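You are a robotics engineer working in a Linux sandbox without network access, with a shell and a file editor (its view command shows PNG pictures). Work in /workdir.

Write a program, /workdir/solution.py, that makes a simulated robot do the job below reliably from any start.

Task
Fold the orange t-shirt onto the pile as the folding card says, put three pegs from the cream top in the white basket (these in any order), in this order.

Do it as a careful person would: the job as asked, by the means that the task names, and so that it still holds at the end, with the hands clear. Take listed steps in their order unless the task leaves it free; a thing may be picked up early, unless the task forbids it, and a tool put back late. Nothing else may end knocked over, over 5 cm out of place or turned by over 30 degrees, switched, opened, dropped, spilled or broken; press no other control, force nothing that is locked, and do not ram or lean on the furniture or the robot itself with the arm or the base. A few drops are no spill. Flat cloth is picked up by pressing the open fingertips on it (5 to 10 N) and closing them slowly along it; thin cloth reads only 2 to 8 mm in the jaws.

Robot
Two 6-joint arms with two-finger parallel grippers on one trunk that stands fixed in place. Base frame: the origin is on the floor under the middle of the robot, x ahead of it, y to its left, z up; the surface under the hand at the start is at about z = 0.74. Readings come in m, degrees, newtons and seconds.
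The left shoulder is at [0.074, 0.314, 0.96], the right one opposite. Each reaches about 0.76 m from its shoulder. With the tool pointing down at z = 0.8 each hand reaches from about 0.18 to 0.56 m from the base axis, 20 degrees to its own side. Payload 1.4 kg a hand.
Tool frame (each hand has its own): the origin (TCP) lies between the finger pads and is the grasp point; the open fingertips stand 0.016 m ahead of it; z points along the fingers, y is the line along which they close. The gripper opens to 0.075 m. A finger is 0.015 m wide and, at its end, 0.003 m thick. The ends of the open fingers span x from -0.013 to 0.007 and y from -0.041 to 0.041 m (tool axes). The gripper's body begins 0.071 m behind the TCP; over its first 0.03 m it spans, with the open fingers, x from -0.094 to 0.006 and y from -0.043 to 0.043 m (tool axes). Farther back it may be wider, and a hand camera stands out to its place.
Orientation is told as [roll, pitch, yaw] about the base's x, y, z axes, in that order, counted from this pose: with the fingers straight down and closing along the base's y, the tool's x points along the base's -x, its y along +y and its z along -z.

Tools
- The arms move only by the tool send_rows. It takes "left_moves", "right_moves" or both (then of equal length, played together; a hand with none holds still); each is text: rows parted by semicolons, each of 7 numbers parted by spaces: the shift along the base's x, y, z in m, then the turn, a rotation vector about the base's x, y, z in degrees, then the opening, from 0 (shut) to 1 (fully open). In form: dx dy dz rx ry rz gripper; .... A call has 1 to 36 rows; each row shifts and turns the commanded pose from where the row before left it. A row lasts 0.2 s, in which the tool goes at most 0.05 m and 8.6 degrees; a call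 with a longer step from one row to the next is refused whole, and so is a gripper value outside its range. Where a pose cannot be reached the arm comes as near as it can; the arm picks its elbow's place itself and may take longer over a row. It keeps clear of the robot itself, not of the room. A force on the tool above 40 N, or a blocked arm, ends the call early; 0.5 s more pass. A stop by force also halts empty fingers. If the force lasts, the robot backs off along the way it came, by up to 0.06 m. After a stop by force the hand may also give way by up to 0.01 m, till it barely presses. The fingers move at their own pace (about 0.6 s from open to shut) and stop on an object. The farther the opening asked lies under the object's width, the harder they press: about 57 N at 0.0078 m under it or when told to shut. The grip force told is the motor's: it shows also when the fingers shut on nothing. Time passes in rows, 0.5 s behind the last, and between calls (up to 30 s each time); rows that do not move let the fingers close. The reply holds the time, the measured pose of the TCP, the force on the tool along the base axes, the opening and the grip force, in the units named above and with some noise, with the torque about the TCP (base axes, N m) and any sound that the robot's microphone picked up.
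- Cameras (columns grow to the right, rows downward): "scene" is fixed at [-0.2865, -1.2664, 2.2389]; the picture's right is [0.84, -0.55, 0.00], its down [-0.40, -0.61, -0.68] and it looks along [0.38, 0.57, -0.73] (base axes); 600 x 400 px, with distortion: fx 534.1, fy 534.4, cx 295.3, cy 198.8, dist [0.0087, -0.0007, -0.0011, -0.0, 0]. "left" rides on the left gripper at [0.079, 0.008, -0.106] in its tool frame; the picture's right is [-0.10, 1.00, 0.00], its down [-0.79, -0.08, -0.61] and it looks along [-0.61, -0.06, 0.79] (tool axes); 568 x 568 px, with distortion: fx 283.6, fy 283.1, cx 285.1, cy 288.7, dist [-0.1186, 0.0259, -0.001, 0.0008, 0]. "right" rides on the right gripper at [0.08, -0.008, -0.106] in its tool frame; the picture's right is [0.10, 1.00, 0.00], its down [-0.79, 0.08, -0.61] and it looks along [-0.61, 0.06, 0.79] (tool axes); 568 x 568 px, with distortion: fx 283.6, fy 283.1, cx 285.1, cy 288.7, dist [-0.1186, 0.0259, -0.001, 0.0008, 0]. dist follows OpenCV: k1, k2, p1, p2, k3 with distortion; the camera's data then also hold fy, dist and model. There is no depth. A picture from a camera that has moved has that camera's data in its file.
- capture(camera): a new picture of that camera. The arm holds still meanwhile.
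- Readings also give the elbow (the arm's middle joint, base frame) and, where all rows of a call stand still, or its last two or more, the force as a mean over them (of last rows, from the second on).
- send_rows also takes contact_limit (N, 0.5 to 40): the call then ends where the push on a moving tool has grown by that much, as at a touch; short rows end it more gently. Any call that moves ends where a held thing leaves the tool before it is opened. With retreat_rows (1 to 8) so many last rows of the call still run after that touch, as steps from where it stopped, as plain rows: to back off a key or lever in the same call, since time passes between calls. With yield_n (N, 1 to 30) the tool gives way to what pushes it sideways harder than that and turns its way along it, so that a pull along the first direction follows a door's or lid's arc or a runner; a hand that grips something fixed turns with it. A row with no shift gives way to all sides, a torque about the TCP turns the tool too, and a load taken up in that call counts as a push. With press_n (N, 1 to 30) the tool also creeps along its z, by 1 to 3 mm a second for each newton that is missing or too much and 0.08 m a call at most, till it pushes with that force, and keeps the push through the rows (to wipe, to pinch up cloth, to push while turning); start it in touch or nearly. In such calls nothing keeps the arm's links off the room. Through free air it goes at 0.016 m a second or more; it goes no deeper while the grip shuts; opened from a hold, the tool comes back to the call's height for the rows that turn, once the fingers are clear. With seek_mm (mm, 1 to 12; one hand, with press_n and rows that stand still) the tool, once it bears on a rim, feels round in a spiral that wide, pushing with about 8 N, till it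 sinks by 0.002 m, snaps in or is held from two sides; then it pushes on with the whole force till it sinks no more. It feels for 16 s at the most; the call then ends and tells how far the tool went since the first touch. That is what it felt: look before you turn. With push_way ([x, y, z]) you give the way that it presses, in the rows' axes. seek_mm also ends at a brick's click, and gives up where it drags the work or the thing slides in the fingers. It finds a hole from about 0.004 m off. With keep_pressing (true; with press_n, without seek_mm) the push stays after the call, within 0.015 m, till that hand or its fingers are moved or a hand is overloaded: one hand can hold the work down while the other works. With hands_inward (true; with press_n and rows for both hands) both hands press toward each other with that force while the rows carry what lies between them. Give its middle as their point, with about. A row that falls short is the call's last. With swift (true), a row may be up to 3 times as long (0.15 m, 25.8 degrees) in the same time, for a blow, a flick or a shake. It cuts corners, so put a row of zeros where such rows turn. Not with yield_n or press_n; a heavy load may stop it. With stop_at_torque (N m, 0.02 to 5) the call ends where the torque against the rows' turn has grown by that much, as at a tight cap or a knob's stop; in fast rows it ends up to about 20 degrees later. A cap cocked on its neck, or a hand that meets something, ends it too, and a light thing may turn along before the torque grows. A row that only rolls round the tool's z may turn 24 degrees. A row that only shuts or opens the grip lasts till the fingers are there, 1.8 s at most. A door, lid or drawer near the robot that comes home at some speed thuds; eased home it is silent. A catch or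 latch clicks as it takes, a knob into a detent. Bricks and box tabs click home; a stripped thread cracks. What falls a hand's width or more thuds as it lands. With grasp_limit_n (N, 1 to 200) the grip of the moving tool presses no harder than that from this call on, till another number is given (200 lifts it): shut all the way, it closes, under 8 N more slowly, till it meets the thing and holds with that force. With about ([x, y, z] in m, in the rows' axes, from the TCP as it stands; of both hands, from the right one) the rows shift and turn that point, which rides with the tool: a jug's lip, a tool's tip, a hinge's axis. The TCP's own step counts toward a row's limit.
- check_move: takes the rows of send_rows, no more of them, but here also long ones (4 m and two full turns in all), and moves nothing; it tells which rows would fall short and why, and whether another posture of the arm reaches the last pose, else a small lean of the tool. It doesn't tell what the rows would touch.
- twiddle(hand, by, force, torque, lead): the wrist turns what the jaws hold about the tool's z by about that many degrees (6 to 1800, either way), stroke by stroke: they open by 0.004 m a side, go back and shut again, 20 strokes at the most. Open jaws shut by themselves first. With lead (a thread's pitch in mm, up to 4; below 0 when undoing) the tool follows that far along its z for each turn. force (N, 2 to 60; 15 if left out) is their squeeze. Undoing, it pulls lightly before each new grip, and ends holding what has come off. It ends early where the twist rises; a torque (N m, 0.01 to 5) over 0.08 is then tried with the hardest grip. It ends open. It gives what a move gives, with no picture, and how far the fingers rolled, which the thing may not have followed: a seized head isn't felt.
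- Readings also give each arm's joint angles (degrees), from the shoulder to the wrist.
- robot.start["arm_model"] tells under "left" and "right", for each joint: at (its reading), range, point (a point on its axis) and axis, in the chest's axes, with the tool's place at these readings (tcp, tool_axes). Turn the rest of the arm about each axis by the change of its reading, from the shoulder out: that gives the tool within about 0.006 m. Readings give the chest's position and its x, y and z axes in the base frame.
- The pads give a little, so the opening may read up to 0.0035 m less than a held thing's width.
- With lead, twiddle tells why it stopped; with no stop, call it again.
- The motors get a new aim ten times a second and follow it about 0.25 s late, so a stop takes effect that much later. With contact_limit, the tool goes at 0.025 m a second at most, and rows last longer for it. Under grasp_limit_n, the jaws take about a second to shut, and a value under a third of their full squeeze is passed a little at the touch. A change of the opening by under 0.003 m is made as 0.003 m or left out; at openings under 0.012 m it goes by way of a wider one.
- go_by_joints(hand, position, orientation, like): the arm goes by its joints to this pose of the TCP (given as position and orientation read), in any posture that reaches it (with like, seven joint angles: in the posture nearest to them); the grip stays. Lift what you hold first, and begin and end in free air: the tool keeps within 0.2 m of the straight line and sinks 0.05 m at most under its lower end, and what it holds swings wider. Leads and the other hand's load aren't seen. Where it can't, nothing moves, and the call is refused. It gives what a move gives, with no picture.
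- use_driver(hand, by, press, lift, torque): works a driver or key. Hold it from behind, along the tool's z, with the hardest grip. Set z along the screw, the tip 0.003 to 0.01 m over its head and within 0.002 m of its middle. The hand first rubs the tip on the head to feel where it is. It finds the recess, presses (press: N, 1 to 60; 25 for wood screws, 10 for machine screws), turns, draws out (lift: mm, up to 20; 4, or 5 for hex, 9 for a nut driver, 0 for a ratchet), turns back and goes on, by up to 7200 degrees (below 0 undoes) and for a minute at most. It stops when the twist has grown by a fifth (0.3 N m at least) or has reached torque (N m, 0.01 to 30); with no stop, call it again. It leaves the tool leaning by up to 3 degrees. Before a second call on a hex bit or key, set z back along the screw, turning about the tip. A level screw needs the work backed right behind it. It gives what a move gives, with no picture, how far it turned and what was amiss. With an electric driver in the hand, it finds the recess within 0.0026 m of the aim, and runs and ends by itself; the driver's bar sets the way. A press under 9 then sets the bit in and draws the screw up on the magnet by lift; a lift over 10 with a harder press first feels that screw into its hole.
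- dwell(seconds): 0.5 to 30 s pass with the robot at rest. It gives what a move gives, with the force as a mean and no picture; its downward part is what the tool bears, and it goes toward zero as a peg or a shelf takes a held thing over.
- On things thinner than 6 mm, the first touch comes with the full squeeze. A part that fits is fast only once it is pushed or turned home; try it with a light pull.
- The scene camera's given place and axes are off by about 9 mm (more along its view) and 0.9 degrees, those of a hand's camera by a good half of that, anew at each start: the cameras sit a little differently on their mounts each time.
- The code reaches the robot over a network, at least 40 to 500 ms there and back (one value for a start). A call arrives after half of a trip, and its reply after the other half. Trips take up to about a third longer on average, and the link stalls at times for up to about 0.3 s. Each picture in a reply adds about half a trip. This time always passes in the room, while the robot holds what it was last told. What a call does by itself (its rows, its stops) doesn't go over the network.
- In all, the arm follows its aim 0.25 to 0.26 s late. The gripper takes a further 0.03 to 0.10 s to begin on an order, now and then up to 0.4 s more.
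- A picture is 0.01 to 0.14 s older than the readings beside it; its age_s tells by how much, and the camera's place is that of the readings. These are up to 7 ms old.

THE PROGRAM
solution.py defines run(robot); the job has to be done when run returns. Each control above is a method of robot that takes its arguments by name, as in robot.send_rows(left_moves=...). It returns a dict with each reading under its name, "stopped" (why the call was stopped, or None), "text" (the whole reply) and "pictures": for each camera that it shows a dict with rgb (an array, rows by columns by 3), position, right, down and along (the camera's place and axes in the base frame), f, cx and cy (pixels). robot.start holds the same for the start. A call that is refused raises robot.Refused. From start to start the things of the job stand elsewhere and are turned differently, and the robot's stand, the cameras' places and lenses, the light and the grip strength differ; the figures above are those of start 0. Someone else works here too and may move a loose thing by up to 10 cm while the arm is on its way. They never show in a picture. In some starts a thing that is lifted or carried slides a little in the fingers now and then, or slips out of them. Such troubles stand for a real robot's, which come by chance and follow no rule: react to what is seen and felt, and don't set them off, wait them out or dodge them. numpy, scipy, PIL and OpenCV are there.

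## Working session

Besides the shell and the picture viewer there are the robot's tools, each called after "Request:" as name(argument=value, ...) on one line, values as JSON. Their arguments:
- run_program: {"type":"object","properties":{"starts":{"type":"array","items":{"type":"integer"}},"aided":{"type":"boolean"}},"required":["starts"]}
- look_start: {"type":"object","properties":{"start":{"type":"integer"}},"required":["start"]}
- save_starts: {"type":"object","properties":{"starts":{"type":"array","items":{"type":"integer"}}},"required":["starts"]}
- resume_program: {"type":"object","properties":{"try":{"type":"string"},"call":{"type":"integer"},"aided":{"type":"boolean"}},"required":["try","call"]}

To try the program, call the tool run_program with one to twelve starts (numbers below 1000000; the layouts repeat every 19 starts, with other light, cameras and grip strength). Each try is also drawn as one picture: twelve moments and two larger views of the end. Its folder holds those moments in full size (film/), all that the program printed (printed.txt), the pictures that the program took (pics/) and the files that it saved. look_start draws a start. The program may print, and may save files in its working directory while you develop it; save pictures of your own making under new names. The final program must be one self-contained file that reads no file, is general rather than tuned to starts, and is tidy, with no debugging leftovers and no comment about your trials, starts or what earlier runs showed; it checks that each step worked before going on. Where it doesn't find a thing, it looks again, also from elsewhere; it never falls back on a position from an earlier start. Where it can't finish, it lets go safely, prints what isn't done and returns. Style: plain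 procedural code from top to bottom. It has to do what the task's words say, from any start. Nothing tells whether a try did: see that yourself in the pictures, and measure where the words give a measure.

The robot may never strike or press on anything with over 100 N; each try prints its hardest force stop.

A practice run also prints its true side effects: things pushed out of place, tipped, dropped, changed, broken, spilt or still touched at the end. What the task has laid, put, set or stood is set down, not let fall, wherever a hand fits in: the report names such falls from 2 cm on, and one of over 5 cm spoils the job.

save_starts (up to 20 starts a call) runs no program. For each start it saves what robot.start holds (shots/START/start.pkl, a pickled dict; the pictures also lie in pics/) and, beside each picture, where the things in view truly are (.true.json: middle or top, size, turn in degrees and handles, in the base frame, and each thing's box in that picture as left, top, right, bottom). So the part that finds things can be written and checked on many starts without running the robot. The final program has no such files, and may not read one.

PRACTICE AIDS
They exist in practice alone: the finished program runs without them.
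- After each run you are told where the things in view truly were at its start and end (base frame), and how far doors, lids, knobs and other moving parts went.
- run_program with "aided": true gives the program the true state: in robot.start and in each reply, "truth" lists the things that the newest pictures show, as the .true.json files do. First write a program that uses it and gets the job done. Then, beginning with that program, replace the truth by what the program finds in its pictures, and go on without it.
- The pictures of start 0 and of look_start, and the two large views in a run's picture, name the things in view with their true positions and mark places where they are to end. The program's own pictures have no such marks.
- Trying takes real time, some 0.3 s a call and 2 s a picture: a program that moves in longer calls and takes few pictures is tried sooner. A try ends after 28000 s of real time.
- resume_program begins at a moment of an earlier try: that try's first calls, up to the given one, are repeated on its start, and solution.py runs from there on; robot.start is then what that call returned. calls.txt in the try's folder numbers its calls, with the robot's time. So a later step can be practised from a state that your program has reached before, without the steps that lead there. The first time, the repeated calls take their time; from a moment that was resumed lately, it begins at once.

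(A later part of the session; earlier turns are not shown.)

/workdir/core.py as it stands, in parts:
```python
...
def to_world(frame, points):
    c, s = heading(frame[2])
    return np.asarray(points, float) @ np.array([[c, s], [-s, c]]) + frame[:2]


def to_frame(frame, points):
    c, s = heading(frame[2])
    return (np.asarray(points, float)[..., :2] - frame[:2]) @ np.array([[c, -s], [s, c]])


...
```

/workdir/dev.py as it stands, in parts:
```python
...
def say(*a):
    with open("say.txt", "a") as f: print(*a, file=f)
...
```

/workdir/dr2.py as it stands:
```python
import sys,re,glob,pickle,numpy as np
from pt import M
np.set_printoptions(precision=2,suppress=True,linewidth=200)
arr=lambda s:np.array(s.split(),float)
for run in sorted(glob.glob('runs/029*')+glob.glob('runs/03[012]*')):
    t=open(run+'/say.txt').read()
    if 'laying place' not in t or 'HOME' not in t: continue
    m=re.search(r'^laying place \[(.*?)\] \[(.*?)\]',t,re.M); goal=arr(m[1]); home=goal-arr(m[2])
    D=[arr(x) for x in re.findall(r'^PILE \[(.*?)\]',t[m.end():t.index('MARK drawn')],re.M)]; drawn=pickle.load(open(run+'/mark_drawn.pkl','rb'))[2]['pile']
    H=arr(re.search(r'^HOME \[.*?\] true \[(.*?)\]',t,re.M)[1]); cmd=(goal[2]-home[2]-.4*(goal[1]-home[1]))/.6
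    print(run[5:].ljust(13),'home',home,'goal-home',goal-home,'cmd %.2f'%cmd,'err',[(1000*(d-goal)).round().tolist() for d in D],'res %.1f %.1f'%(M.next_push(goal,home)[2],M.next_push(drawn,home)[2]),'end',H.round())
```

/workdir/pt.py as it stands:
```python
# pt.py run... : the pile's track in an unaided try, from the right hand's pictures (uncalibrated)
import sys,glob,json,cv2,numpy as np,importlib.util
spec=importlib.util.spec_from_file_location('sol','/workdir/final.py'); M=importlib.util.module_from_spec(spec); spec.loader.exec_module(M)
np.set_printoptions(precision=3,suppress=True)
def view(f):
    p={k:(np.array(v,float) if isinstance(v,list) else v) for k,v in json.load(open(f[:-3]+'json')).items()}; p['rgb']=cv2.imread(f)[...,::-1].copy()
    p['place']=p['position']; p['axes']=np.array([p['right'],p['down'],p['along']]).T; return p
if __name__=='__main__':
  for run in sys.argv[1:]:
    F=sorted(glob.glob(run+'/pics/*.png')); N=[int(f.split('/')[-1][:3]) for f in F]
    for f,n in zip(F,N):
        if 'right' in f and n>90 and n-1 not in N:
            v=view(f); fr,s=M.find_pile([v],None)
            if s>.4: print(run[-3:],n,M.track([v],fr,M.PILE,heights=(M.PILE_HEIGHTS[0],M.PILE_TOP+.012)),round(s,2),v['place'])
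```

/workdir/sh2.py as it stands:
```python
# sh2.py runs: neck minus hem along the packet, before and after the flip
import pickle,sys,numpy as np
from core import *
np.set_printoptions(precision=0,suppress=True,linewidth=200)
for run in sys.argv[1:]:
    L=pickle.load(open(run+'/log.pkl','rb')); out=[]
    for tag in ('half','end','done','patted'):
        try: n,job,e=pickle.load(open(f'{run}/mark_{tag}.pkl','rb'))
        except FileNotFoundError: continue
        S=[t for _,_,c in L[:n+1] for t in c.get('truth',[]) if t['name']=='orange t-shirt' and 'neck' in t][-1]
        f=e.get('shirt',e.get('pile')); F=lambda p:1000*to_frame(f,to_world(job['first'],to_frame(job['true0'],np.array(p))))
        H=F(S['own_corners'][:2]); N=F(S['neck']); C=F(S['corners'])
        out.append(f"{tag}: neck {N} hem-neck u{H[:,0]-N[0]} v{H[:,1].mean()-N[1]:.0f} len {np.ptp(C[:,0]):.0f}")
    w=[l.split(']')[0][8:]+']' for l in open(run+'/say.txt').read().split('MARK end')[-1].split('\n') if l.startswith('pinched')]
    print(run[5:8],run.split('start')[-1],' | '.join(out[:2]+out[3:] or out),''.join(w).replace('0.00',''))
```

```bash
cd /workdir; cp final.py solution.py; sed -i "s#glob.glob('runs/029\*')+glob.glob('runs/03\[012\]\*')#glob.glob(sys.argv[1])#; s#-.4\*(goal\[1\]-home\[1\]))/.6#-.23*(goal[1]-home[1]))/.87#" dr2.py; python3 dr2.py 'runs/034*'; cat rep.sh; sh rep.sh runs/034*; for r in runs/034*; do echo $r; grep -E "^(felt|lowered|TROUBLE)" $r/say.txt | awk '/^felt/{gsub(/\]/,""); printf "%s%.0f ", substr($2,1,1), $NF} /^lowered/{printf "| "} /^TROUBLE/{printf "%s ", substr($0,1,50)}'; echo; grep -E "stop=stopped" $r/say.txt | grep -v "changed by as much" | cut -c1-330; done
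```

```text
R="$@"; python3 fin.py $R | cut -c1-190; python3 sh2.py $R | cut -c1-200
for r in $R; do echo == $r; grep -hE '^(lengths|DONE|HOME|TROUBLE)' $r/say.txt | sed -E 's/ rot \[[^]]*\]//g; s/np.float64//g; s/0000000+[0-9]*//g' | cut -c1-120 | tr '\n' ' '; echo; grep -h "stop=[^N]" $r/say.txt | grep -v "as much as was asked" | cut -c1-150; done
_start200 centre [-21, 3] neck [80, 6] corners(nr,fr,fl,nl) [[-120, -90], [89, -91], [86, 91], [-116, 97]] top 31 low 4 pile moved [20. -8.] -5.0
_start211 centre [-5, -5] neck [86, 5] corners(nr,fr,fl,nl) [[-101, -99], [110, -94], [107, 84], [-97, 84]] top 30 low 1 pile moved [0. 8.] 0.0
_start214 centre [-17, 0] neck [86, -1] corners(nr,fr,fl,nl) [[-118, -91], [85, -84], [87, 93], [-110, 97]] top 30 low 1 pile moved [13. -1.] -2.0
_start215 centre [-10, 0] neck [87, -14] corners(nr,fr,fl,nl) [[-112, -79], [89, -98], [109, 82], [-95, 98]] top 28 low 2 pile moved [17.  2.] 6.0
_start222 centre [-6, 3] neck [91, 10] corners(nr,fr,fl,nl) [[-106, -74], [104, -78], [104, 76], [-98, 92]] top 34 low 4 pile moved [-3. -2.] 3.0
_start226 centre [-16, -4] neck [85, -14] corners(nr,fr,fl,nl) [[-118, -94], [88, -96], [98, 82], [-110, 94]] top 33 low 4 pile moved [ 4. 10.] 0.0
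034 200 half: neck [100.   3.] hem-neck u[-9. -8.] v8 len 198 | end: neck [103.   4.] hem-neck u[-10. -10.] v10 len 200 | patted: neck [87.  7.] hem-neck u[6. 6.] v-14 len 213 [62, 74]
034 211 half: neck [96.  1.] hem-neck u[-3. -3.] v8 len 205 | end: neck [104.  -4.] hem-neck u[-4. -6.] v11 len 201 | patted: neck [88.  4.] hem-neck u[23. 16.] v-12 len 217 [68, 72]
034 214 half: neck [102.  -3.] hem-neck u[-13. -21.] v-12 len 204 | end: neck [104.   0.] hem-neck u[-11. -21.] v-10 len 207 | patted: neck [85. -5.] hem-neck u[  6. -10.] v14 len 216 [36, 72][64]
034 215 half: neck [98. -1.] hem-neck u[-6. -3.] v-8 len 206 | end: neck [100.   6.] hem-neck u[-5. -4.] v-7 len 205 | patted: neck [ 84. -18.] hem-neck u[22.  0.] v10 len 227 [67, 57]
034 222 half: neck [95.  3.] hem-neck u[ -9. -10.] v16 len 203 | end: neck [103. -14.] hem-neck u[-10. -10.] v17 len 205 | patted: neck [94.  9.] hem-neck u[3. 3.] v-17 len 216 [39, 64][53]
034 226 half: neck [98.  9.] hem-neck u[-12.  -9.] v-12 len 200 | end: neck [103.   7.] hem-neck u[-12.  -9.] v-12 len 204 | patted: neck [89. -9.] hem-neck u[7. 2.] v16 len 218 [8, 64]
== runs/034_start200
lengths [(0.19), (0.17)] DONE ([-21.0, 6.0], -15, 3, 'top', 30) HOME [ 10.0729  -6.8813 -56.7573] true [ 20.0888  -7.7743 -87.2665] ([-21.0, 3.0], -17, -23, 'top', 31) 
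== runs/034_start211
lengths [(0.16), (0.19)] DONE ([-6.0, -6.0], 3, -27, 'top', 33) HOME [-0.212   0.2796 19.8484] true [-0.0747  7.9997  0.    ] ([-5.0, -5.0], 13, -21, 'top', 30) TROUBLE a peg has slipped out of the fingers Traceback (most recent call last): 
  #222 send_rows [] t=408.4 wall=1801 stop=stopped in row 4 (right hand): the held thing left the tool; the commanded pose is now the measured one | r
== runs/034_start214
lengths [(0.18), (0.166)] DONE ([-16.0, 3.0], 6, -35, 'top', 31) HOME [10.7333 -2.9369 23.1788] true [ 12.9633  -1.397  -34.9066] ([-17.0, 0.0], 10, -43, 'top', 30) 
  #157 send_rows [] t=334.1 wall=1816 stop=stopped in row 4 (right hand): the force on the tool passed its limit at 40 N (the readings are from after 
== runs/034_start215
lengths [(0.15), (0.172)] DONE ([-10.0, -0.0], -82, -99, 'top', 32) HOME [ 14.6863  -2.0904 160.0359] true [ 17.0228   1.7958 104.7198] ([-10.0, -0.0], -88, -101, 'top', 28) 
== runs/034_start222
lengths [(0.146), (0.154)] DONE ([-5.0, 1.0], -62, -52, 'top', 40) HOME [ -3.345   -5.7081 101.997 ] true [-2.9603 -2.0583 52.3599] ([-6.0, 3.0], -49, -48, 'top', 34) 
== runs/034_start226
lengths [(0.166), (0.186)] DONE ([-16.0, 0.0], -26, -27, 'top', 38) HOME [ 2.2675  1.0085 96.8097] true [4.0915 9.9629 0.    ] ([-16.0, -4.0], -32, -41, 'top', 33) 
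runs/034_start200
F1 T-1 | F1 T6 | F7 F3 | F1 T31 T22 T17 | 
runs/034_start211
F-2 T-3 | F-1 T-5 | F3 TROUBLE a peg has slipped out of the fingers Trace F3 F1 | F-0 T-3 | 
  #222 send_rows [] t=408.4 wall=1801 stop=stopped in row 4 (right hand): the held thing left the tool; the commanded pose is now the measured one | r [0.2328, -0.7057, 0.8565] F[-0.4, 0.1, -0.5] w0.0 23.2 stopped in row 4 (right hand): the held thing left the tool; the commanded pose is now the measured one
runs/034_start214
F3 T1 | F0 T7 | F2 F1 | F-1 T1 | 
  #157 send_rows [] t=334.1 wall=1816 stop=stopped in row 4 (right hand): the force on the tool passed its limit at 40 N (the readings are from after the stop); the commanded pose is now the measured one | r [0.4341, -0.4798, 0.7684] F[0.4, -0.8, 0.2] w0.0752 0.0
runs/034_start215
F5 F3 | F4 F3 | F1 T0 | F2 F6 | 
runs/034_start222
T4 F3 | F2 F2 | F0 F1 | F0 T2 | 
runs/034_start226
F3 F0 | F1 F2 | F4 F1 | F1 T3 | 
```

```bash
cd /workdir; python3 ctop.py v/a.png 6 0.001 packet:right,end:right,patted runs/034*; cat fin.py | head -40; python3 fin.py runs/034*
```

```text
# fin.py runs... : true end state of the shirt in the top pile shirt's frame (mm)
import pickle,sys,numpy as np
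from core import *
np.set_printoptions(precision=0,suppress=True,linewidth=200)
for run in sys.argv[1:]:
    L=pickle.load(open(run+'/log.pkl','rb')); A=[t for _,_,c in L for t in c.get('truth',[]) if 'centre' in t]
    P=[t for t in A if t['name']=='folded orange t-shirt' and t['centre'][2]>.76]; S=[t for t in A if t['name']=='orange t-shirt'][-1]
    if not P: print(run,'no pile'); continue
    f=np.r_[P[-1]['centre'][:2],np.radians(P[-1]['yaw']+90)]; F=lambda p:np.round(1000*to_frame(f,np.array(p))).astype(int).tolist()
    if len(sys.argv)==2: print(S)
    C=np.array(F(S['corners'])); C=C[np.argsort(np.arctan2(C[:,1],C[:,0]))]
    print(run[-9:],'centre',F(S['centre']),'neck',F(S['neck']),'corners(nr,fr,fl,nl)',C.tolist(),'top',round(1000*(S['top_z']-.782)),'low',round(1000*(min(c[2] for c in S['corners']+S['own_corners'])-.782)),'pile moved',np.round(1000*(np.array(P[-1]['centre'][:2])-P[0]['centre'][:2])),P[-1]['yaw']-P[0]['yaw'])
_start200 centre [-21, 3] neck [80, 6] corners(nr,fr,fl,nl) [[-120, -90], [89, -91], [86, 91], [-116, 97]] top 31 low 4 pile moved [20. -8.] -5.0
_start211 centre [-5, -5] neck [86, 5] corners(nr,fr,fl,nl) [[-101, -99], [110, -94], [107, 84], [-97, 84]] top 30 low 1 pile moved [0. 8.] 0.0
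_start214 centre [-17, 0] neck [86, -1] corners(nr,fr,fl,nl) [[-118, -91], [85, -84], [87, 93], [-110, 97]] top 30 low 1 pile moved [13. -1.] -2.0
_start215 centre [-10, 0] neck [87, -14] corners(nr,fr,fl,nl) [[-112, -79], [89, -98], [109, 82], [-95, 98]] top 28 low 2 pile moved [17.  2.] 6.0
_start222 centre [-6, 3] neck [91, 10] corners(nr,fr,fl,nl) [[-106, -74], [104, -78], [104, 76], [-98, 92]] top 34 low 4 pile moved [-3. -2.] 3.0
_start226 centre [-16, -4] neck [85, -14] corners(nr,fr,fl,nl) [[-118, -94], [88, -96], [98, 82], [-110, 94]] top 33 low 4 pile moved [ 4. 10.] 0.0
```

View /workdir/v/a.png

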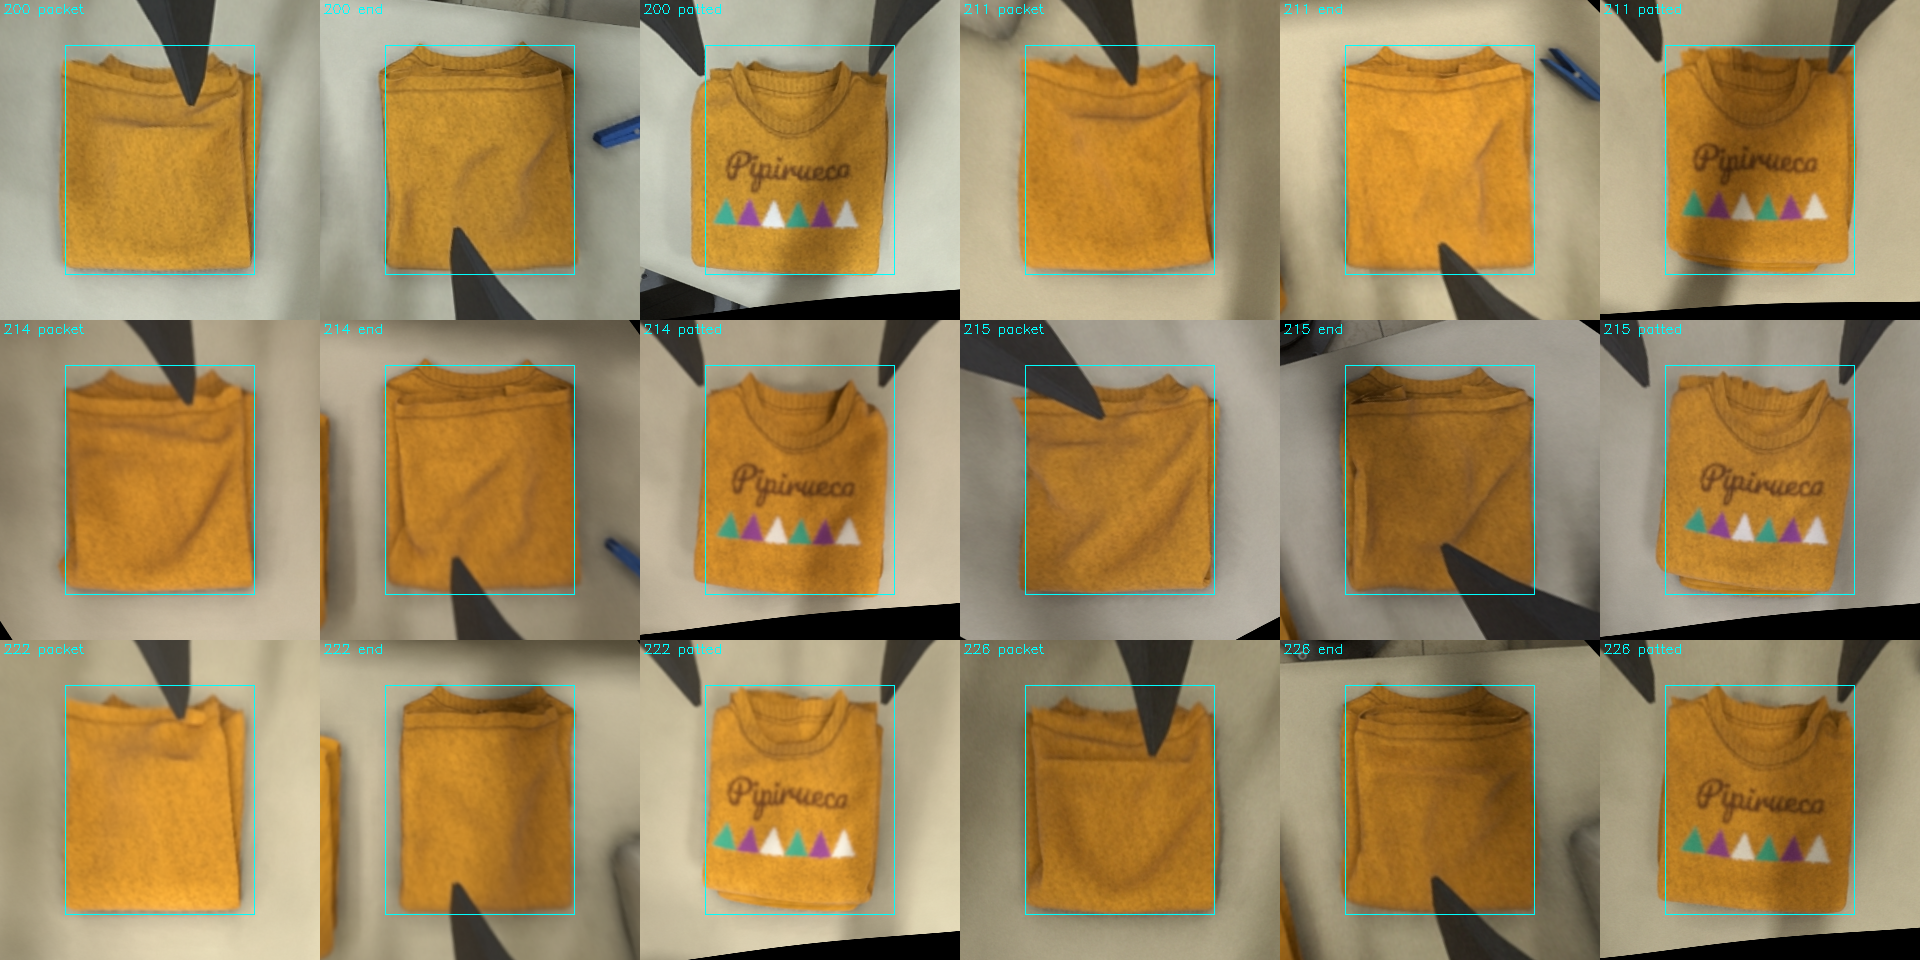

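```bash
cd /workdir; python3 dr2.py 'runs/034*'; sed -n 1,12p dr2.py | cut -c1-200; python3 fin.py runs/03[0124]* | cut -c1-150; cat sh2.py; grep -n "^PILE\|^BOTH" runs/034*/say.txt | grep BOTH; grep "^BOTH" runs/03[12]*/say.txt
```

```text
import sys,re,glob,pickle,numpy as np
from pt import M
np.set_printoptions(precision=2,suppress=True,linewidth=200)
arr=lambda s:np.array(s.split(),float)
for run in sorted(glob.glob(sys.argv[1])):
    t=open(run+'/say.txt').read()
    if 'laying place' not in t or 'HOME' not in t: continue
    m=re.search(r'^laying place \[(.*?)\] \[(.*?)\]',t,re.M); goal=arr(m[1]); home=goal-arr(m[2])
    D=[arr(x) for x in re.findall(r'^PILE \[(.*?)\]',t[m.end():t.index('MARK drawn')],re.M)]; drawn=pickle.load(open(run+'/mark_drawn.pkl','rb'))[2]['pile']
    H=arr(re.search(r'^HOME \[.*?\] true \[(.*?)\]',t,re.M)[1]); cmd=(goal[2]-home[2]-.23*(goal[1]-home[1]))/.87
    print(run[5:].ljust(13),'home',home,'goal-home',goal-home,'cmd %.2f'%cmd,'err',[(1000*(d-goal)).round().tolist() for d in D],'res %.1f %.1f'%(M.next_push(goal,home)[2],M.next_push(drawn,home)[2]),
_start100 centre [-4, -12] neck [91, -19] corners(nr,fr,fl,nl) [[-90, -101], [88, -119], [109, 81], [-97, 83]] top 31 low -4 pile moved [-22.  -1.] -2
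0_start77 centre [2, -9] neck [91, -12] corners(nr,fr,fl,nl) [[-75, -98], [119, -84], [112, 86], [-94, 77]] top 35 low 1 pile moved [0. 4.] 0.0
0_start83 centre [6, -19] neck [101, -10] corners(nr,fr,fl,nl) [[-89, -112], [119, -92], [121, 77], [-90, 76]] top 26 low -15 pile moved [0. 3.] 3.0
0_start85 centre [-7, -6] neck [92, -2] corners(nr,fr,fl,nl) [[-102, -98], [105, -107], [111, 82], [-86, 91]] top 35 low 3 pile moved [-8. -1.] 4.0
0_start86 centre [228, 420] neck [427, 421] corners(nr,fr,fl,nl) [[398, 329], [410, 521], [24, 544], [0, 360]] top 2 low -40 pile moved [0. 0.] 0.0
0_start88 centre [-3, -7] neck [94, -5] corners(nr,fr,fl,nl) [[-94, -105], [112, -85], [107, 85], [-99, 82]] top 29 low 4 pile moved [3. 2.] 1.0
_start105 centre [-2, -2] neck [90, -7] corners(nr,fr,fl,nl) [[-99, -94], [109, -98], [116, 84], [-94, 90]] top 30 low 1 pile moved [ 7. -5.] -2.0
_start109 centre [0, 6] neck [92, 18] corners(nr,fr,fl,nl) [[-88, -93], [126, -58], [102, 102], [-99, 94]] top 35 low -4 pile moved [  5. -10.] -1.0
_start110 centre [-4, 4] neck [100, 4] corners(nr,fr,fl,nl) [[-100, -89], [90, -90], [101, 100], [-101, 97]] top 28 low 5 pile moved [ -6. -11.] 0.0
_start119 centre [-10, 2] neck [92, 5] corners(nr,fr,fl,nl) [[-109, -87], [83, -90], [95, 88], [-85, 96]] top 36 low 6 pile moved [ 1. -4.] -1.0
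_start137 centre [-7, 8] neck [93, 1] corners(nr,fr,fl,nl) [[-106, -74], [97, -88], [115, 81], [-91, 103]] top 33 low 2 pile moved [3. 1.] -4.0
_start170 centre [-2, -6] neck [88, 11] corners(nr,fr,fl,nl) [[-88, -97], [117, -76], [117, 79], [-103, 66]] top 28 low 2 pile moved [-1. -4.] 0.0
_start114 centre [-1, 10] neck [91, 10] corners(nr,fr,fl,nl) [[-97, -79], [120, -72], [119, 91], [-94, 96]] top 29 low 5 pile moved [-3. -1.] -2.0
_start116 centre [3, 0] neck [94, -13] corners(nr,fr,fl,nl) [[-78, -93], [117, -77], [120, 82], [-86, 91]] top 31 low 4 pile moved [8. 9.] -2.0
_start117 centre [-6, 10] neck [95, 11] corners(nr,fr,fl,nl) [[-98, -77], [108, -66], [101, 89], [-105, 100]] top 27 low 2 pile moved [ 2. -2.] -3.0
_start120 centre [-8, -5] neck [81, -6] corners(nr,fr,fl,nl) [[-102, -100], [104, -102], [113, 73], [-96, 88]] top 30 low 5 pile moved [25. -3.] 5.0
_start130 centre [-14, 5] neck [84, -9] corners(nr,fr,fl,nl) [[-114, -78], [88, -91], [97, 89], [-106, 98]] top 31 low 5 pile moved [3. 6.] 4.0
_start138 centre [-9, 0] neck [90, -4] corners(nr,fr,fl,nl) [[-98, -86], [90, -76], [102, 91], [-105, 87]] top 30 low 4 pile moved [ 9. -3.] -1.0
_start200 centre [-21, 3] neck [80, 6] corners(nr,fr,fl,nl) [[-120, -90], [89, -91], [86, 91], [-116, 97]] top 31 low 4 pile moved [20. -8.] -5.0
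_start211 centre [-5, -5] neck [86, 5] corners(nr,fr,fl,nl) [[-101, -99], [110, -94], [107, 84], [-97, 84]] top 30 low 1 pile moved [0. 8.] 0.0
_start214 centre [-17, 0] neck [86, -1] corners(nr,fr,fl,nl) [[-118, -91], [85, -84], [87, 93], [-110, 97]] top 30 low 1 pile moved [13. -1.] -2.0
_start215 centre [-10, 0] neck [87, -14] corners(nr,fr,fl,nl) [[-112, -79], [89, -98], [109, 82], [-95, 98]] top 28 low 2 pile moved [17.  2.] 6.0
_start222 centre [-6, 3] neck [91, 10] corners(nr,fr,fl,nl) [[-106, -74], [104, -78], [104, 76], [-98, 92]] top 34 low 4 pile moved [-3. -2.] 3.0
_start226 centre [-16, -4] neck [85, -14] corners(nr,fr,fl,nl) [[-118, -94], [88, -96], [98, 82], [-110, 94]] top 33 low 4 pile moved [ 4. 10.] 0.0
# sh2.py runs: neck minus hem along the packet, before and after the flip
import pickle,sys,numpy as np
from core import *
np.set_printoptions(precision=0,suppress=True,linewidth=200)
for run in sys.argv[1:]:
    L=pickle.load(open(run+'/log.pkl','rb')); out=[]
    for tag in ('half','end','done','patted'):
        try: n,job,e=pickle.load(open(f'{run}/mark_{tag}.pkl','rb'))
        except FileNotFoundError: continue
        S=[t for _,_,c in L[:n+1] for t in c.get('truth',[]) if t['name']=='orange t-shirt' and 'neck' in t][-1]
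        f=e.get('shirt',e.get('pile')); F=lambda p:1000*to_frame(f,to_world(job['first'],to_frame(job['true0'],np.array(p))))
        H=F(S['own_corners'][:2]); N=F(S['neck']); C=F(S['corners'])
        out.append(f"{tag}: neck {N} hem-neck u{H[:,0]-N[0]} v{H[:,1].mean()-N[1]:.0f} len {np.ptp(C[:,0]):.0f}")
    w=[l.split(']')[0][8:]+']' for l in open(run+'/say.txt').read().split('MARK end')[-1].split('\n') if l.startswith('pinched')]
    print(run[5:8],run.split('start')[-1],' | '.join(out[:2]+out[3:] or out),''.join(w).replace('0.00',''))
runs/034_start200/say.txt:152:BOTH [-4.552  -3.973  42.0246]
runs/034_start211/say.txt:155:BOTH [-0.8376 -4.6519 45.1549]
runs/034_start214/say.txt:155:BOTH [ 1.0416  1.7802 56.1655]
runs/034_start215/say.txt:152:BOTH [ 2.8122  1.3346 32.3198]
runs/034_start222/say.txt:150:BOTH [-2.2085 -3.4505 51.1263]
runs/034_start226/say.txt:150:BOTH [-0.6094 -2.136  21.3501]
runs/031_start105/say.txt:BOTH [-1.9677 -0.2597 15.1386]
runs/031_start109/say.txt:BOTH [-2.351  -1.2454 45.0964]
runs/031_start110/say.txt:BOTH [-0.2251  3.8394  6.3581]
runs/031_start119/say.txt:BOTH [-0.7264  2.254  55.5693]
runs/031_start137/say.txt:BOTH [ 0.337  -1.57    8.7016]
runs/031_start170/say.txt:BOTH [ 1.8562  2.6376 34.4375]
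runs/032_start114/say.txt:BOTH [-2.1859 -2.4148 17.6112]
runs/032_start116/say.txt:BOTH [ 1.2474 -1.5999 27.3401]
runs/032_start117/say.txt:BOTH [ 2.1058 -0.0156 28.4498]
runs/032_start120/say.txt:BOTH [ 2.6689  0.9589 19.6928]
runs/032_start130/say.txt:BOTH [ 3.7166  1.8634 -0.2213]
runs/032_start138/say.txt:BOTH [ 0.0625  3.9772 38.223 ]
```

```bash
cd /workdir; grep -E "^(hanging|lengths|over|landed|pinched|PACKET|cheapest)" runs/034_start200/say.txt | tail -9 | cut -c1-260; grep -n "def pinch_end" -A62 half.py; diff <(grep -A16 "^def turn_over" old/xfer_033.py) <(grep -A16 "^def turn_over" xfer.py); ls old | tr '\n' ' '
```

```text
PACKET [ 0.432  -0.0384  1.7807] [  0.5759  -0.8124 -75.6883]
PACKET [0.3757 0.0162 3.2722] [  5.7013  -3.7735 -79.769 ]
cheapest 0.9020929840862797 [ 0.395  -0.24    0.3191] 0.9020929840862797
PACKET [0.3739 0.0158 3.2777] [-1.7516 -0.4445  5.4796]
pinched [0.0062, 0.0074] [22.9, 26.0] l [-3.3 -1.9  1.8] rot [ 0.5  0.1 -0.8] r [0.4 0.5 1.8] rot [ 0.6 -0.2  0.3]
hanging [0.0061, 0.007] [21.9, 23.7] {'left': 0.0, 'right': 0.0}
lengths [np.float64(0.1900000000000001), np.float64(0.1700000000000001)]
over l [-0.3 -1.9  0.9] rot [0.2 0.7 0.1] r [ 0.6  1.8 -2.1] rot [ 0.  -0.7  0.2]
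landed l [-3.3 -7.3  5.7] rot [ 0.5 -0.1  0.2] r [-6.4  0.2  4.4] rot [-0.7 -0.6  0.5] ([-25.0, 5.0], 29, -2, 'top', 47)
99:def pinch_end(job, views, frame, end, least):
100-    """Pinches all layers at both corners of the near end, which lies about at the frame's origin.
101-
102-    Returns the frame between the hands, how far that lies left of the cloth's middle line, half the distance between
103-    the hands, and how much more cloth they hold than a first attempt would; or None.
104-    """
105-    middle, width = centred(views, frame, (0.0, 0.1), end["heights"])
106-    frame = np.r_[to_world(middle, [0.03, 0]) - 0.03 * heading(frame[2]), frame[2]]
107-    lane = np.clip(width / 2 - 0.031, 0.055, 0.063)
108-    uv = edges_facing(views, frame, np.pi, (TABLE + 0.004, TABLE + 0.008), 0.5)
109-    seen = {hand: uv[(np.abs(uv - [0, SIDE[hand] * (lane + 0.005)]) < [0.04, 0.011]).all(1), 0] for hand in HANDS}
110-    edges = {hand: np.median(u) if len(u) else 0.0 for hand, u in seen.items()}
111-    say("END", lane, {hand: np.percentile(u, [10, 50, 90]) * 1000 for hand, u in seen.items() if len(u)})
112-    places = pinch(job, dict.fromkeys(HANDS, least),
113-                   lambda hand, deeper: end_grasp(job, hand, frame, edges[hand], max(lane - deeper / 2, 0.052),
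114-                                                  min(end["opening"] + deeper, 0.066), end["roll"]),
115-                   end["floor"], end["hover"], (heading(frame[2]), end["roll"]))
116-    if places is None:
117-        return None
118-    left, right = (to_frame(frame, places[hand][0])[1] for hand in HANDS)
119-    u = np.mean([to_frame(frame, true_pose(job, hand)[0])[0] for hand in HANDS])
120-    more = {hand: places[hand][2] - end["opening"] for hand in HANDS}
121-    return shifted(frame, u, (left + right) / 2), (left + right) / 2, (left - right) / 2, more
122-
123-
124-def carry_end(job, way):
125-    """Both hands carry the end that they hold through these (frame, z, half the distance between the hands)."""
126-    paths = {hand: [] for hand in HANDS}
127-    for i, (frame, z, v) in enumerate(way, 1):
128-        for hand, (tip, axes) in side_by_side(frame, 0.0, z, v).items():
129-            axes = between(job[hand]["goal"] + (0,), (tip, axes, 0), min(i / 4, 1))[1]
130-            paths[hand].append(within_reach(job, hand, tip, within_roll(job, hand, tip, axes), 0.7) + (0.0,))
131-    if not (carry(job, paths) and holding(job, HANDS)):
132-        raise Trouble("the hands could not carry the t-shirt's end")
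133-
134-
135-def arch(first, last, top, bottom, v, power):
136-    """A way for carry_end that leads from one frame to the other and falls ever more steeply."""
137-    return [(first + share * (last - first), bottom + (top - bottom) * (1 - share ** power), v)
138-            for share in np.sin(np.linspace(0, 1.2, 15)[1:]) / np.sin(1.2)]
139-
140-
141-def find_collar(views, strip):
142-    """The strip's frame as its collar and shoulders show it."""
143-    return track(views, strip, STRIP, np.minimum(STRIP[:, 0], np.roll(STRIP[:, 0], -1)) > 0.4, STRIP_HEIGHTS)
144-
145-
146-def half_fold(job, strip, views):
147-    """Lifts the hem, which draws the collar nearer, and lays it over the shoulders; returns the packet's frame."""
148-    held = pinch_end(job, views, strip, HEM_END, 0.0025)
149-    if held is None:
150-        strip, views = look_at_strip(job, strip)
151-        held = pinch_end(job, views, strip, HEM_END, 0.0018)
152-    if held is None:
153-        raise Trouble("the fingers do not get hold of the hem")
154-    (hem, aside, v, more), height = held, 0.18
155-    before = to_frame(strip, to_world(find_collar(views, strip), NECK))
156-    shoulders = to_frame(strip, to_world(centred(views, strip, (0.27, 0.41))[0], [0.34, 0]))
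157-    carry_end(job, [(hem, CLOTH + z, v + 0.02 * z) for z in np.linspace(0.014, height, 8)])
158-    views = [look(job, hand) for hand in HANDS]
159-    keep(*views, tag="up")
160-    after = to_frame(strip, to_world(find_collar(views, shifted(strip, 0.064 - height)), NECK))
161-    neck = shifted(strip, after[0], shoulders[1] + 0.6 * (after[1] - before[1]))
cloth.py cloth_018.py cloth_019.py cloth_020.py cloth_021.py cloth_022.py cloth_023.py cloth_024.py cloth_025.py cloth_026.py cloth_029.py cloth_030.py cloth_031.py cloth_032.py cloth_033.py consts_018.py consts_020.py consts_021.py consts_022.py consts_023.py consts_024.py consts_025.py consts_026.py consts_029.py consts_030.py consts_031.py consts_032.py consts_033.py core.py core_018.py core_019.py core_020.py core_021.py core_022.py core_023.py core_024.py core_025.py core_026.py core_029.py core_030.py core_031.py core_032.py core_033.py dev.py dev_018.py dev_021.py dev_024.py dev_025.py dev_026.py dev_029.py dev_030.py dev_031.py dev_032.py dev_033.py e1.py e10.py e11.py e12.py e13.py e2.py e3.py e4.py e5.py e6.py e7.py e8.py e9.py exp_018.py exp_019.py exp_020.py exp_021.py exp_022.py exp_023.py exp_024.py exp_025.py exp_026.py exp_029.py exp_030.py exp_031.py exp_032.py exp_033.py final_033.py fit1.py fit2.py fit3.py fit4.py fit5.py fold.py fold_018.py fold_019.py fold_020.py fold_021.py fold_022.py fold_023.py fold_024.py fold_025.py fold_026.py fold_029.py fold_030.py fold_031.py fold_032.py fold_033.py half.py half_018.py half_019.py half_020.py half_021.py half_022.py half_023.py half_024.py half_025.py half_026.py half_029.py half_030.py half_031.py half_032.py half_033.py mock.py pegs_019.py pegs_020.py pegs_021.py pegs_022.py pegs_023.py pegs_024.py pegs_025.py pegs_026.py pegs_029.py pegs_030.py pegs_031.py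 pegs_032.py pegs_033.py see_019.py see_020.py see_021.py see_022.py see_023.py see_024.py see_025.py see_026.py see_029.py see_030.py see_031.py see_032.py see_033.py t1.py t2.py t3.py t4.py t5.py tow.py xfer.py xfer_018.py xfer_019.py xfer_020.py xfer_021.py xfer_022.py xfer_023.py xfer_024.py xfer_025.py xfer_026.py xfer_029.py xfer_030.py xfer_031.py xfer_032.py xfer_033.py 
```

```bash
cd /workdir; for n in 030 031 032 033; do grep -hE "near, far =|high, top" old/xfer_$n.py; done; cat > rg.py <<'E'
import sys,re,glob,pickle,numpy as np
from core import *
np.set_printoptions(precision=2,suppress=True,linewidth=200)
R=[]
for run in sorted(glob.glob('runs/03[1-9]*')):
    try: t=open(run+'/say.txt').read(); L=pickle.load(open(run+'/log.pkl','rb')); n,job,e=pickle.load(open(run+'/mark_patted.pkl','rb')); n0,_,e0=pickle.load(open(run+'/mark_end.pkl','rb'))
    except Exception: continue
    A=[x for _,_,c in L[:n+1] for x in c.get('truth',[]) if 'centre' in x]
    P=[x for x in A if x['name']=='folded orange t-shirt' and x['centre'][2]>.76][-1]; S=[x for x in A if x['name']=='orange t-shirt'][-1]
    f=np.r_[P['centre'][:2],np.radians(P['yaw']+90)]; F=lambda p:1000*to_frame(f,np.array(p)); C=np.sort(F(S['corners'])[:,0])
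    sh=5 if run[5:8]>='033' else 0
    le=[float(x) for x in re.findall(r'0\.\d+',re.search(r'^lengths.*',t,re.M)[0])]
    ld=re.search(r'^landed l \[(.*?)\].* r \[(.*?)\].*\(\[(.*?),',t,re.M); lm=np.mean([np.array(ld[i].split(),float) for i in (1,2)],0)
    both=float(re.search(r'^BOTH \[ *(\S+)',t,re.M)[1]); pw=[float(x) for x in re.findall(r'0\.\d+',re.search(r'^hanging \[(.*?)\]',t,re.M)[1])]
    more=sum(float(x) for x in re.findall(r': (?:np.float64\()?(0\.\d+)',re.search(r'^hanging.*',t,re.M)[0]))
    S0=[x for _,_,c in L[:n0+1] for x in c.get('truth',[]) if x['name']=='orange t-shirt' and 'neck' in x][-1]; G=lambda p:1000*to_frame(e0['shirt'],to_world(job['first'],to_frame(job['true0'],np.array(p)))); C0=np.sort(G(S0['corners'])[:,0])
    R.append([F(S['centre'])[0]+sh,C[:2].mean()+sh,C[2:].mean()+sh,F(S['neck'])[0]+sh,float(ld[3])+sh,1000*np.mean(le),1000*max(le),lm[0],lm[2],both,1000*np.mean(pw),1000*more,1000*e['pile'][0],100*e['pile'][2],C0[2:].mean()-C0[:2].mean(),G(S0['neck'])[0]-C0[:2].mean()]); print(run[5:].ljust(13),np.round(R[-1]).astype(int))
R=np.array(R); names='centre near far neck landedc meanlen maxlen missx missz both width more pilex angle len0 necklen0'.split()
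print(names); print(R.mean(0)); print(R.std(0))
for k in range(4): print(names[k],dict(zip(names[4:],np.corrcoef(R.T)[k,4:].round(2).tolist())))
E
python3 rg.py
```

```text
    high, top, taut = PILE_TOP + 0.205, PILE_TOP + VAR["top"], v + 0.003
    near, far = shifted(pile, -PILE[1, 0] - VAR["behind"], aside), shifted(pile, VAR["landing"] - 0.3 * sum(more.values()), aside)
              + [(near, z, taut) for z in np.linspace(high, top, 4)])
    high, top, taut = PILE_TOP + 0.205, PILE_TOP + VAR["top"], v + 0.003
    near, far = shifted(pile, -PILE[1, 0] - VAR["behind"], aside), shifted(pile, VAR["landing"] - 0.3 * sum(more.values()), aside)
              + [(near, z, taut) for z in np.linspace(high, top, 4)])
    high, top, taut = PILE_TOP + 0.205, PILE_TOP + VAR["top"], v + 0.003
    near, far = shifted(pile, -PILE[1, 0] - VAR["behind"], aside), shifted(pile, VAR["landing"] - 0.3 * sum(more.values()), aside)
              + [(near, z, taut) for z in np.linspace(high, top, 4)])
    high, top, taut = PILE_TOP + 0.205, PILE_TOP + 0.152, v + 0.003
    near, far = shifted(pile, -PILE[1, 0] - 0.032), shifted(pile, 0.058 - 0.3 * sum(more.values()))
              + [(near, z, taut) for z in np.linspace(high, top, 4)])
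031_start105  [ -3 -97 113  88  -7 173 200  -3   5  -2   7   0 384  19 199 207]
031_start109  [  0 -94 114  91  -4 169 192  -2   8  -2   6   0 464  13 186 198]
031_start110  [  -5 -101   96  100   -9  172  174   -5    8    0    6    0  432  -13  202  209]
031_start119  [ -9 -96  90  92 -12 163 176  -2   6  -1   7   4 418   3 195 208]
031_start137  [ -7 -99 106  93  -9 163 172   0   7   0   6   0 392  15 195 202]
031_start170  [ -2 -96 117  88  -5 150 178  -1   5   2   6   0 416   9 203 200]
032_start114  [ -1 -96 119  91  -6 153 176   1   5  -2   7   0 411  -2 194 202]
032_start116  [  2 -83 117  92  -3 154 156  -3   6   1   6   0 433  32 177 186]
032_start117  [  -6 -101  104   94   -9  159  200   -1    5    2    6    4  377    3  203  209]
032_start120  [ -8 -99 108  81 -12 177 200  -4   6   3   6   0 482  21 193 198]
032_start130  [ -14 -110   93   83  -17  165  186   -5    6    4    6    4  501   13  202  212]
032_start138  [ -10 -101   97   89  -14  157  180   -4    5    0    6   12  419   18  196  205]
034_start200  [ -17 -115   92   85  -20  180  190   -5    5   -5    7    0  396   37  196  209]
034_start211  [ -1 -95 113  91  -6 175 190  -1   7  -1   7   0 438  32 195 206]
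034_start214  [ -12 -108   92   91  -15  173  180   -4    6    1    7    4  432   11  202  210]
034_start215  [ -5 -98 105  92 -10 161 172  -2   6   3   6   0 484  11 194 207]
034_start222  [ -1 -96 109  96  -5 150 154  -1   6  -2   6   4 430  12 199 205]
034_start226  [ -11 -107   99   91  -16  176  186   -4    7   -1    7    0  488   20  196  205]
['centre', 'near', 'far', 'neck', 'landedc', 'meanlen', 'maxlen', 'missx', 'missz', 'both', 'width', 'more', 'pilex', 'angle', 'len0', 'necklen0']
[ -6.04 -99.64 104.67  90.45  -9.94 165.   181.22  -2.58   6.18   0.01   6.36   1.78 433.26  14.15 195.9  204.34]
[ 5.21  6.98  9.44  4.41  4.79  9.49 13.    1.63  1.09  2.12  0.49  3.05 36.03 11.84  6.28  5.9 ]
centre {'landedc': 0.98, 'meanlen': -0.48, 'maxlen': -0.32, 'missx': 0.65, 'missz': 0.13, 'both': -0.07, 'width': -0.1, 'more': -0.32, 'pilex': -0.14, 'angle': -0.14, 'len0': -0.42, 'necklen0': -0.6}
near {'landedc': 0.9, 'meanlen': -0.52, 'maxlen': -0.4, 'missx': 0.56, 'missz': 0.07, 'both': 0.07, 'width': -0.14, 'more': -0.2, 'pilex': -0.1, 'angle': -0.03, 'len0': -0.6, 'necklen0': -0.74}
far {'landedc': 0.84, 'meanlen': -0.41, 'maxlen': -0.09, 'missx': 0.63, 'missz': -0.05, 'both': -0.06, 'width': -0.15, 'more': -0.44, 'pilex': -0.11, 'angle': 0.11, 'len0': -0.42, 'necklen0': -0.67}
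neck {'landedc': 0.45, 'meanlen': -0.3, 'maxlen': -0.52, 'missx': 0.39, 'missz': 0.31, 'both': -0.18, 'width': 0.17, 'more': -0.03, 'pilex': -0.29, 'angle': -0.53, 'len0': 0.02, 'necklen0': 0.03}
```

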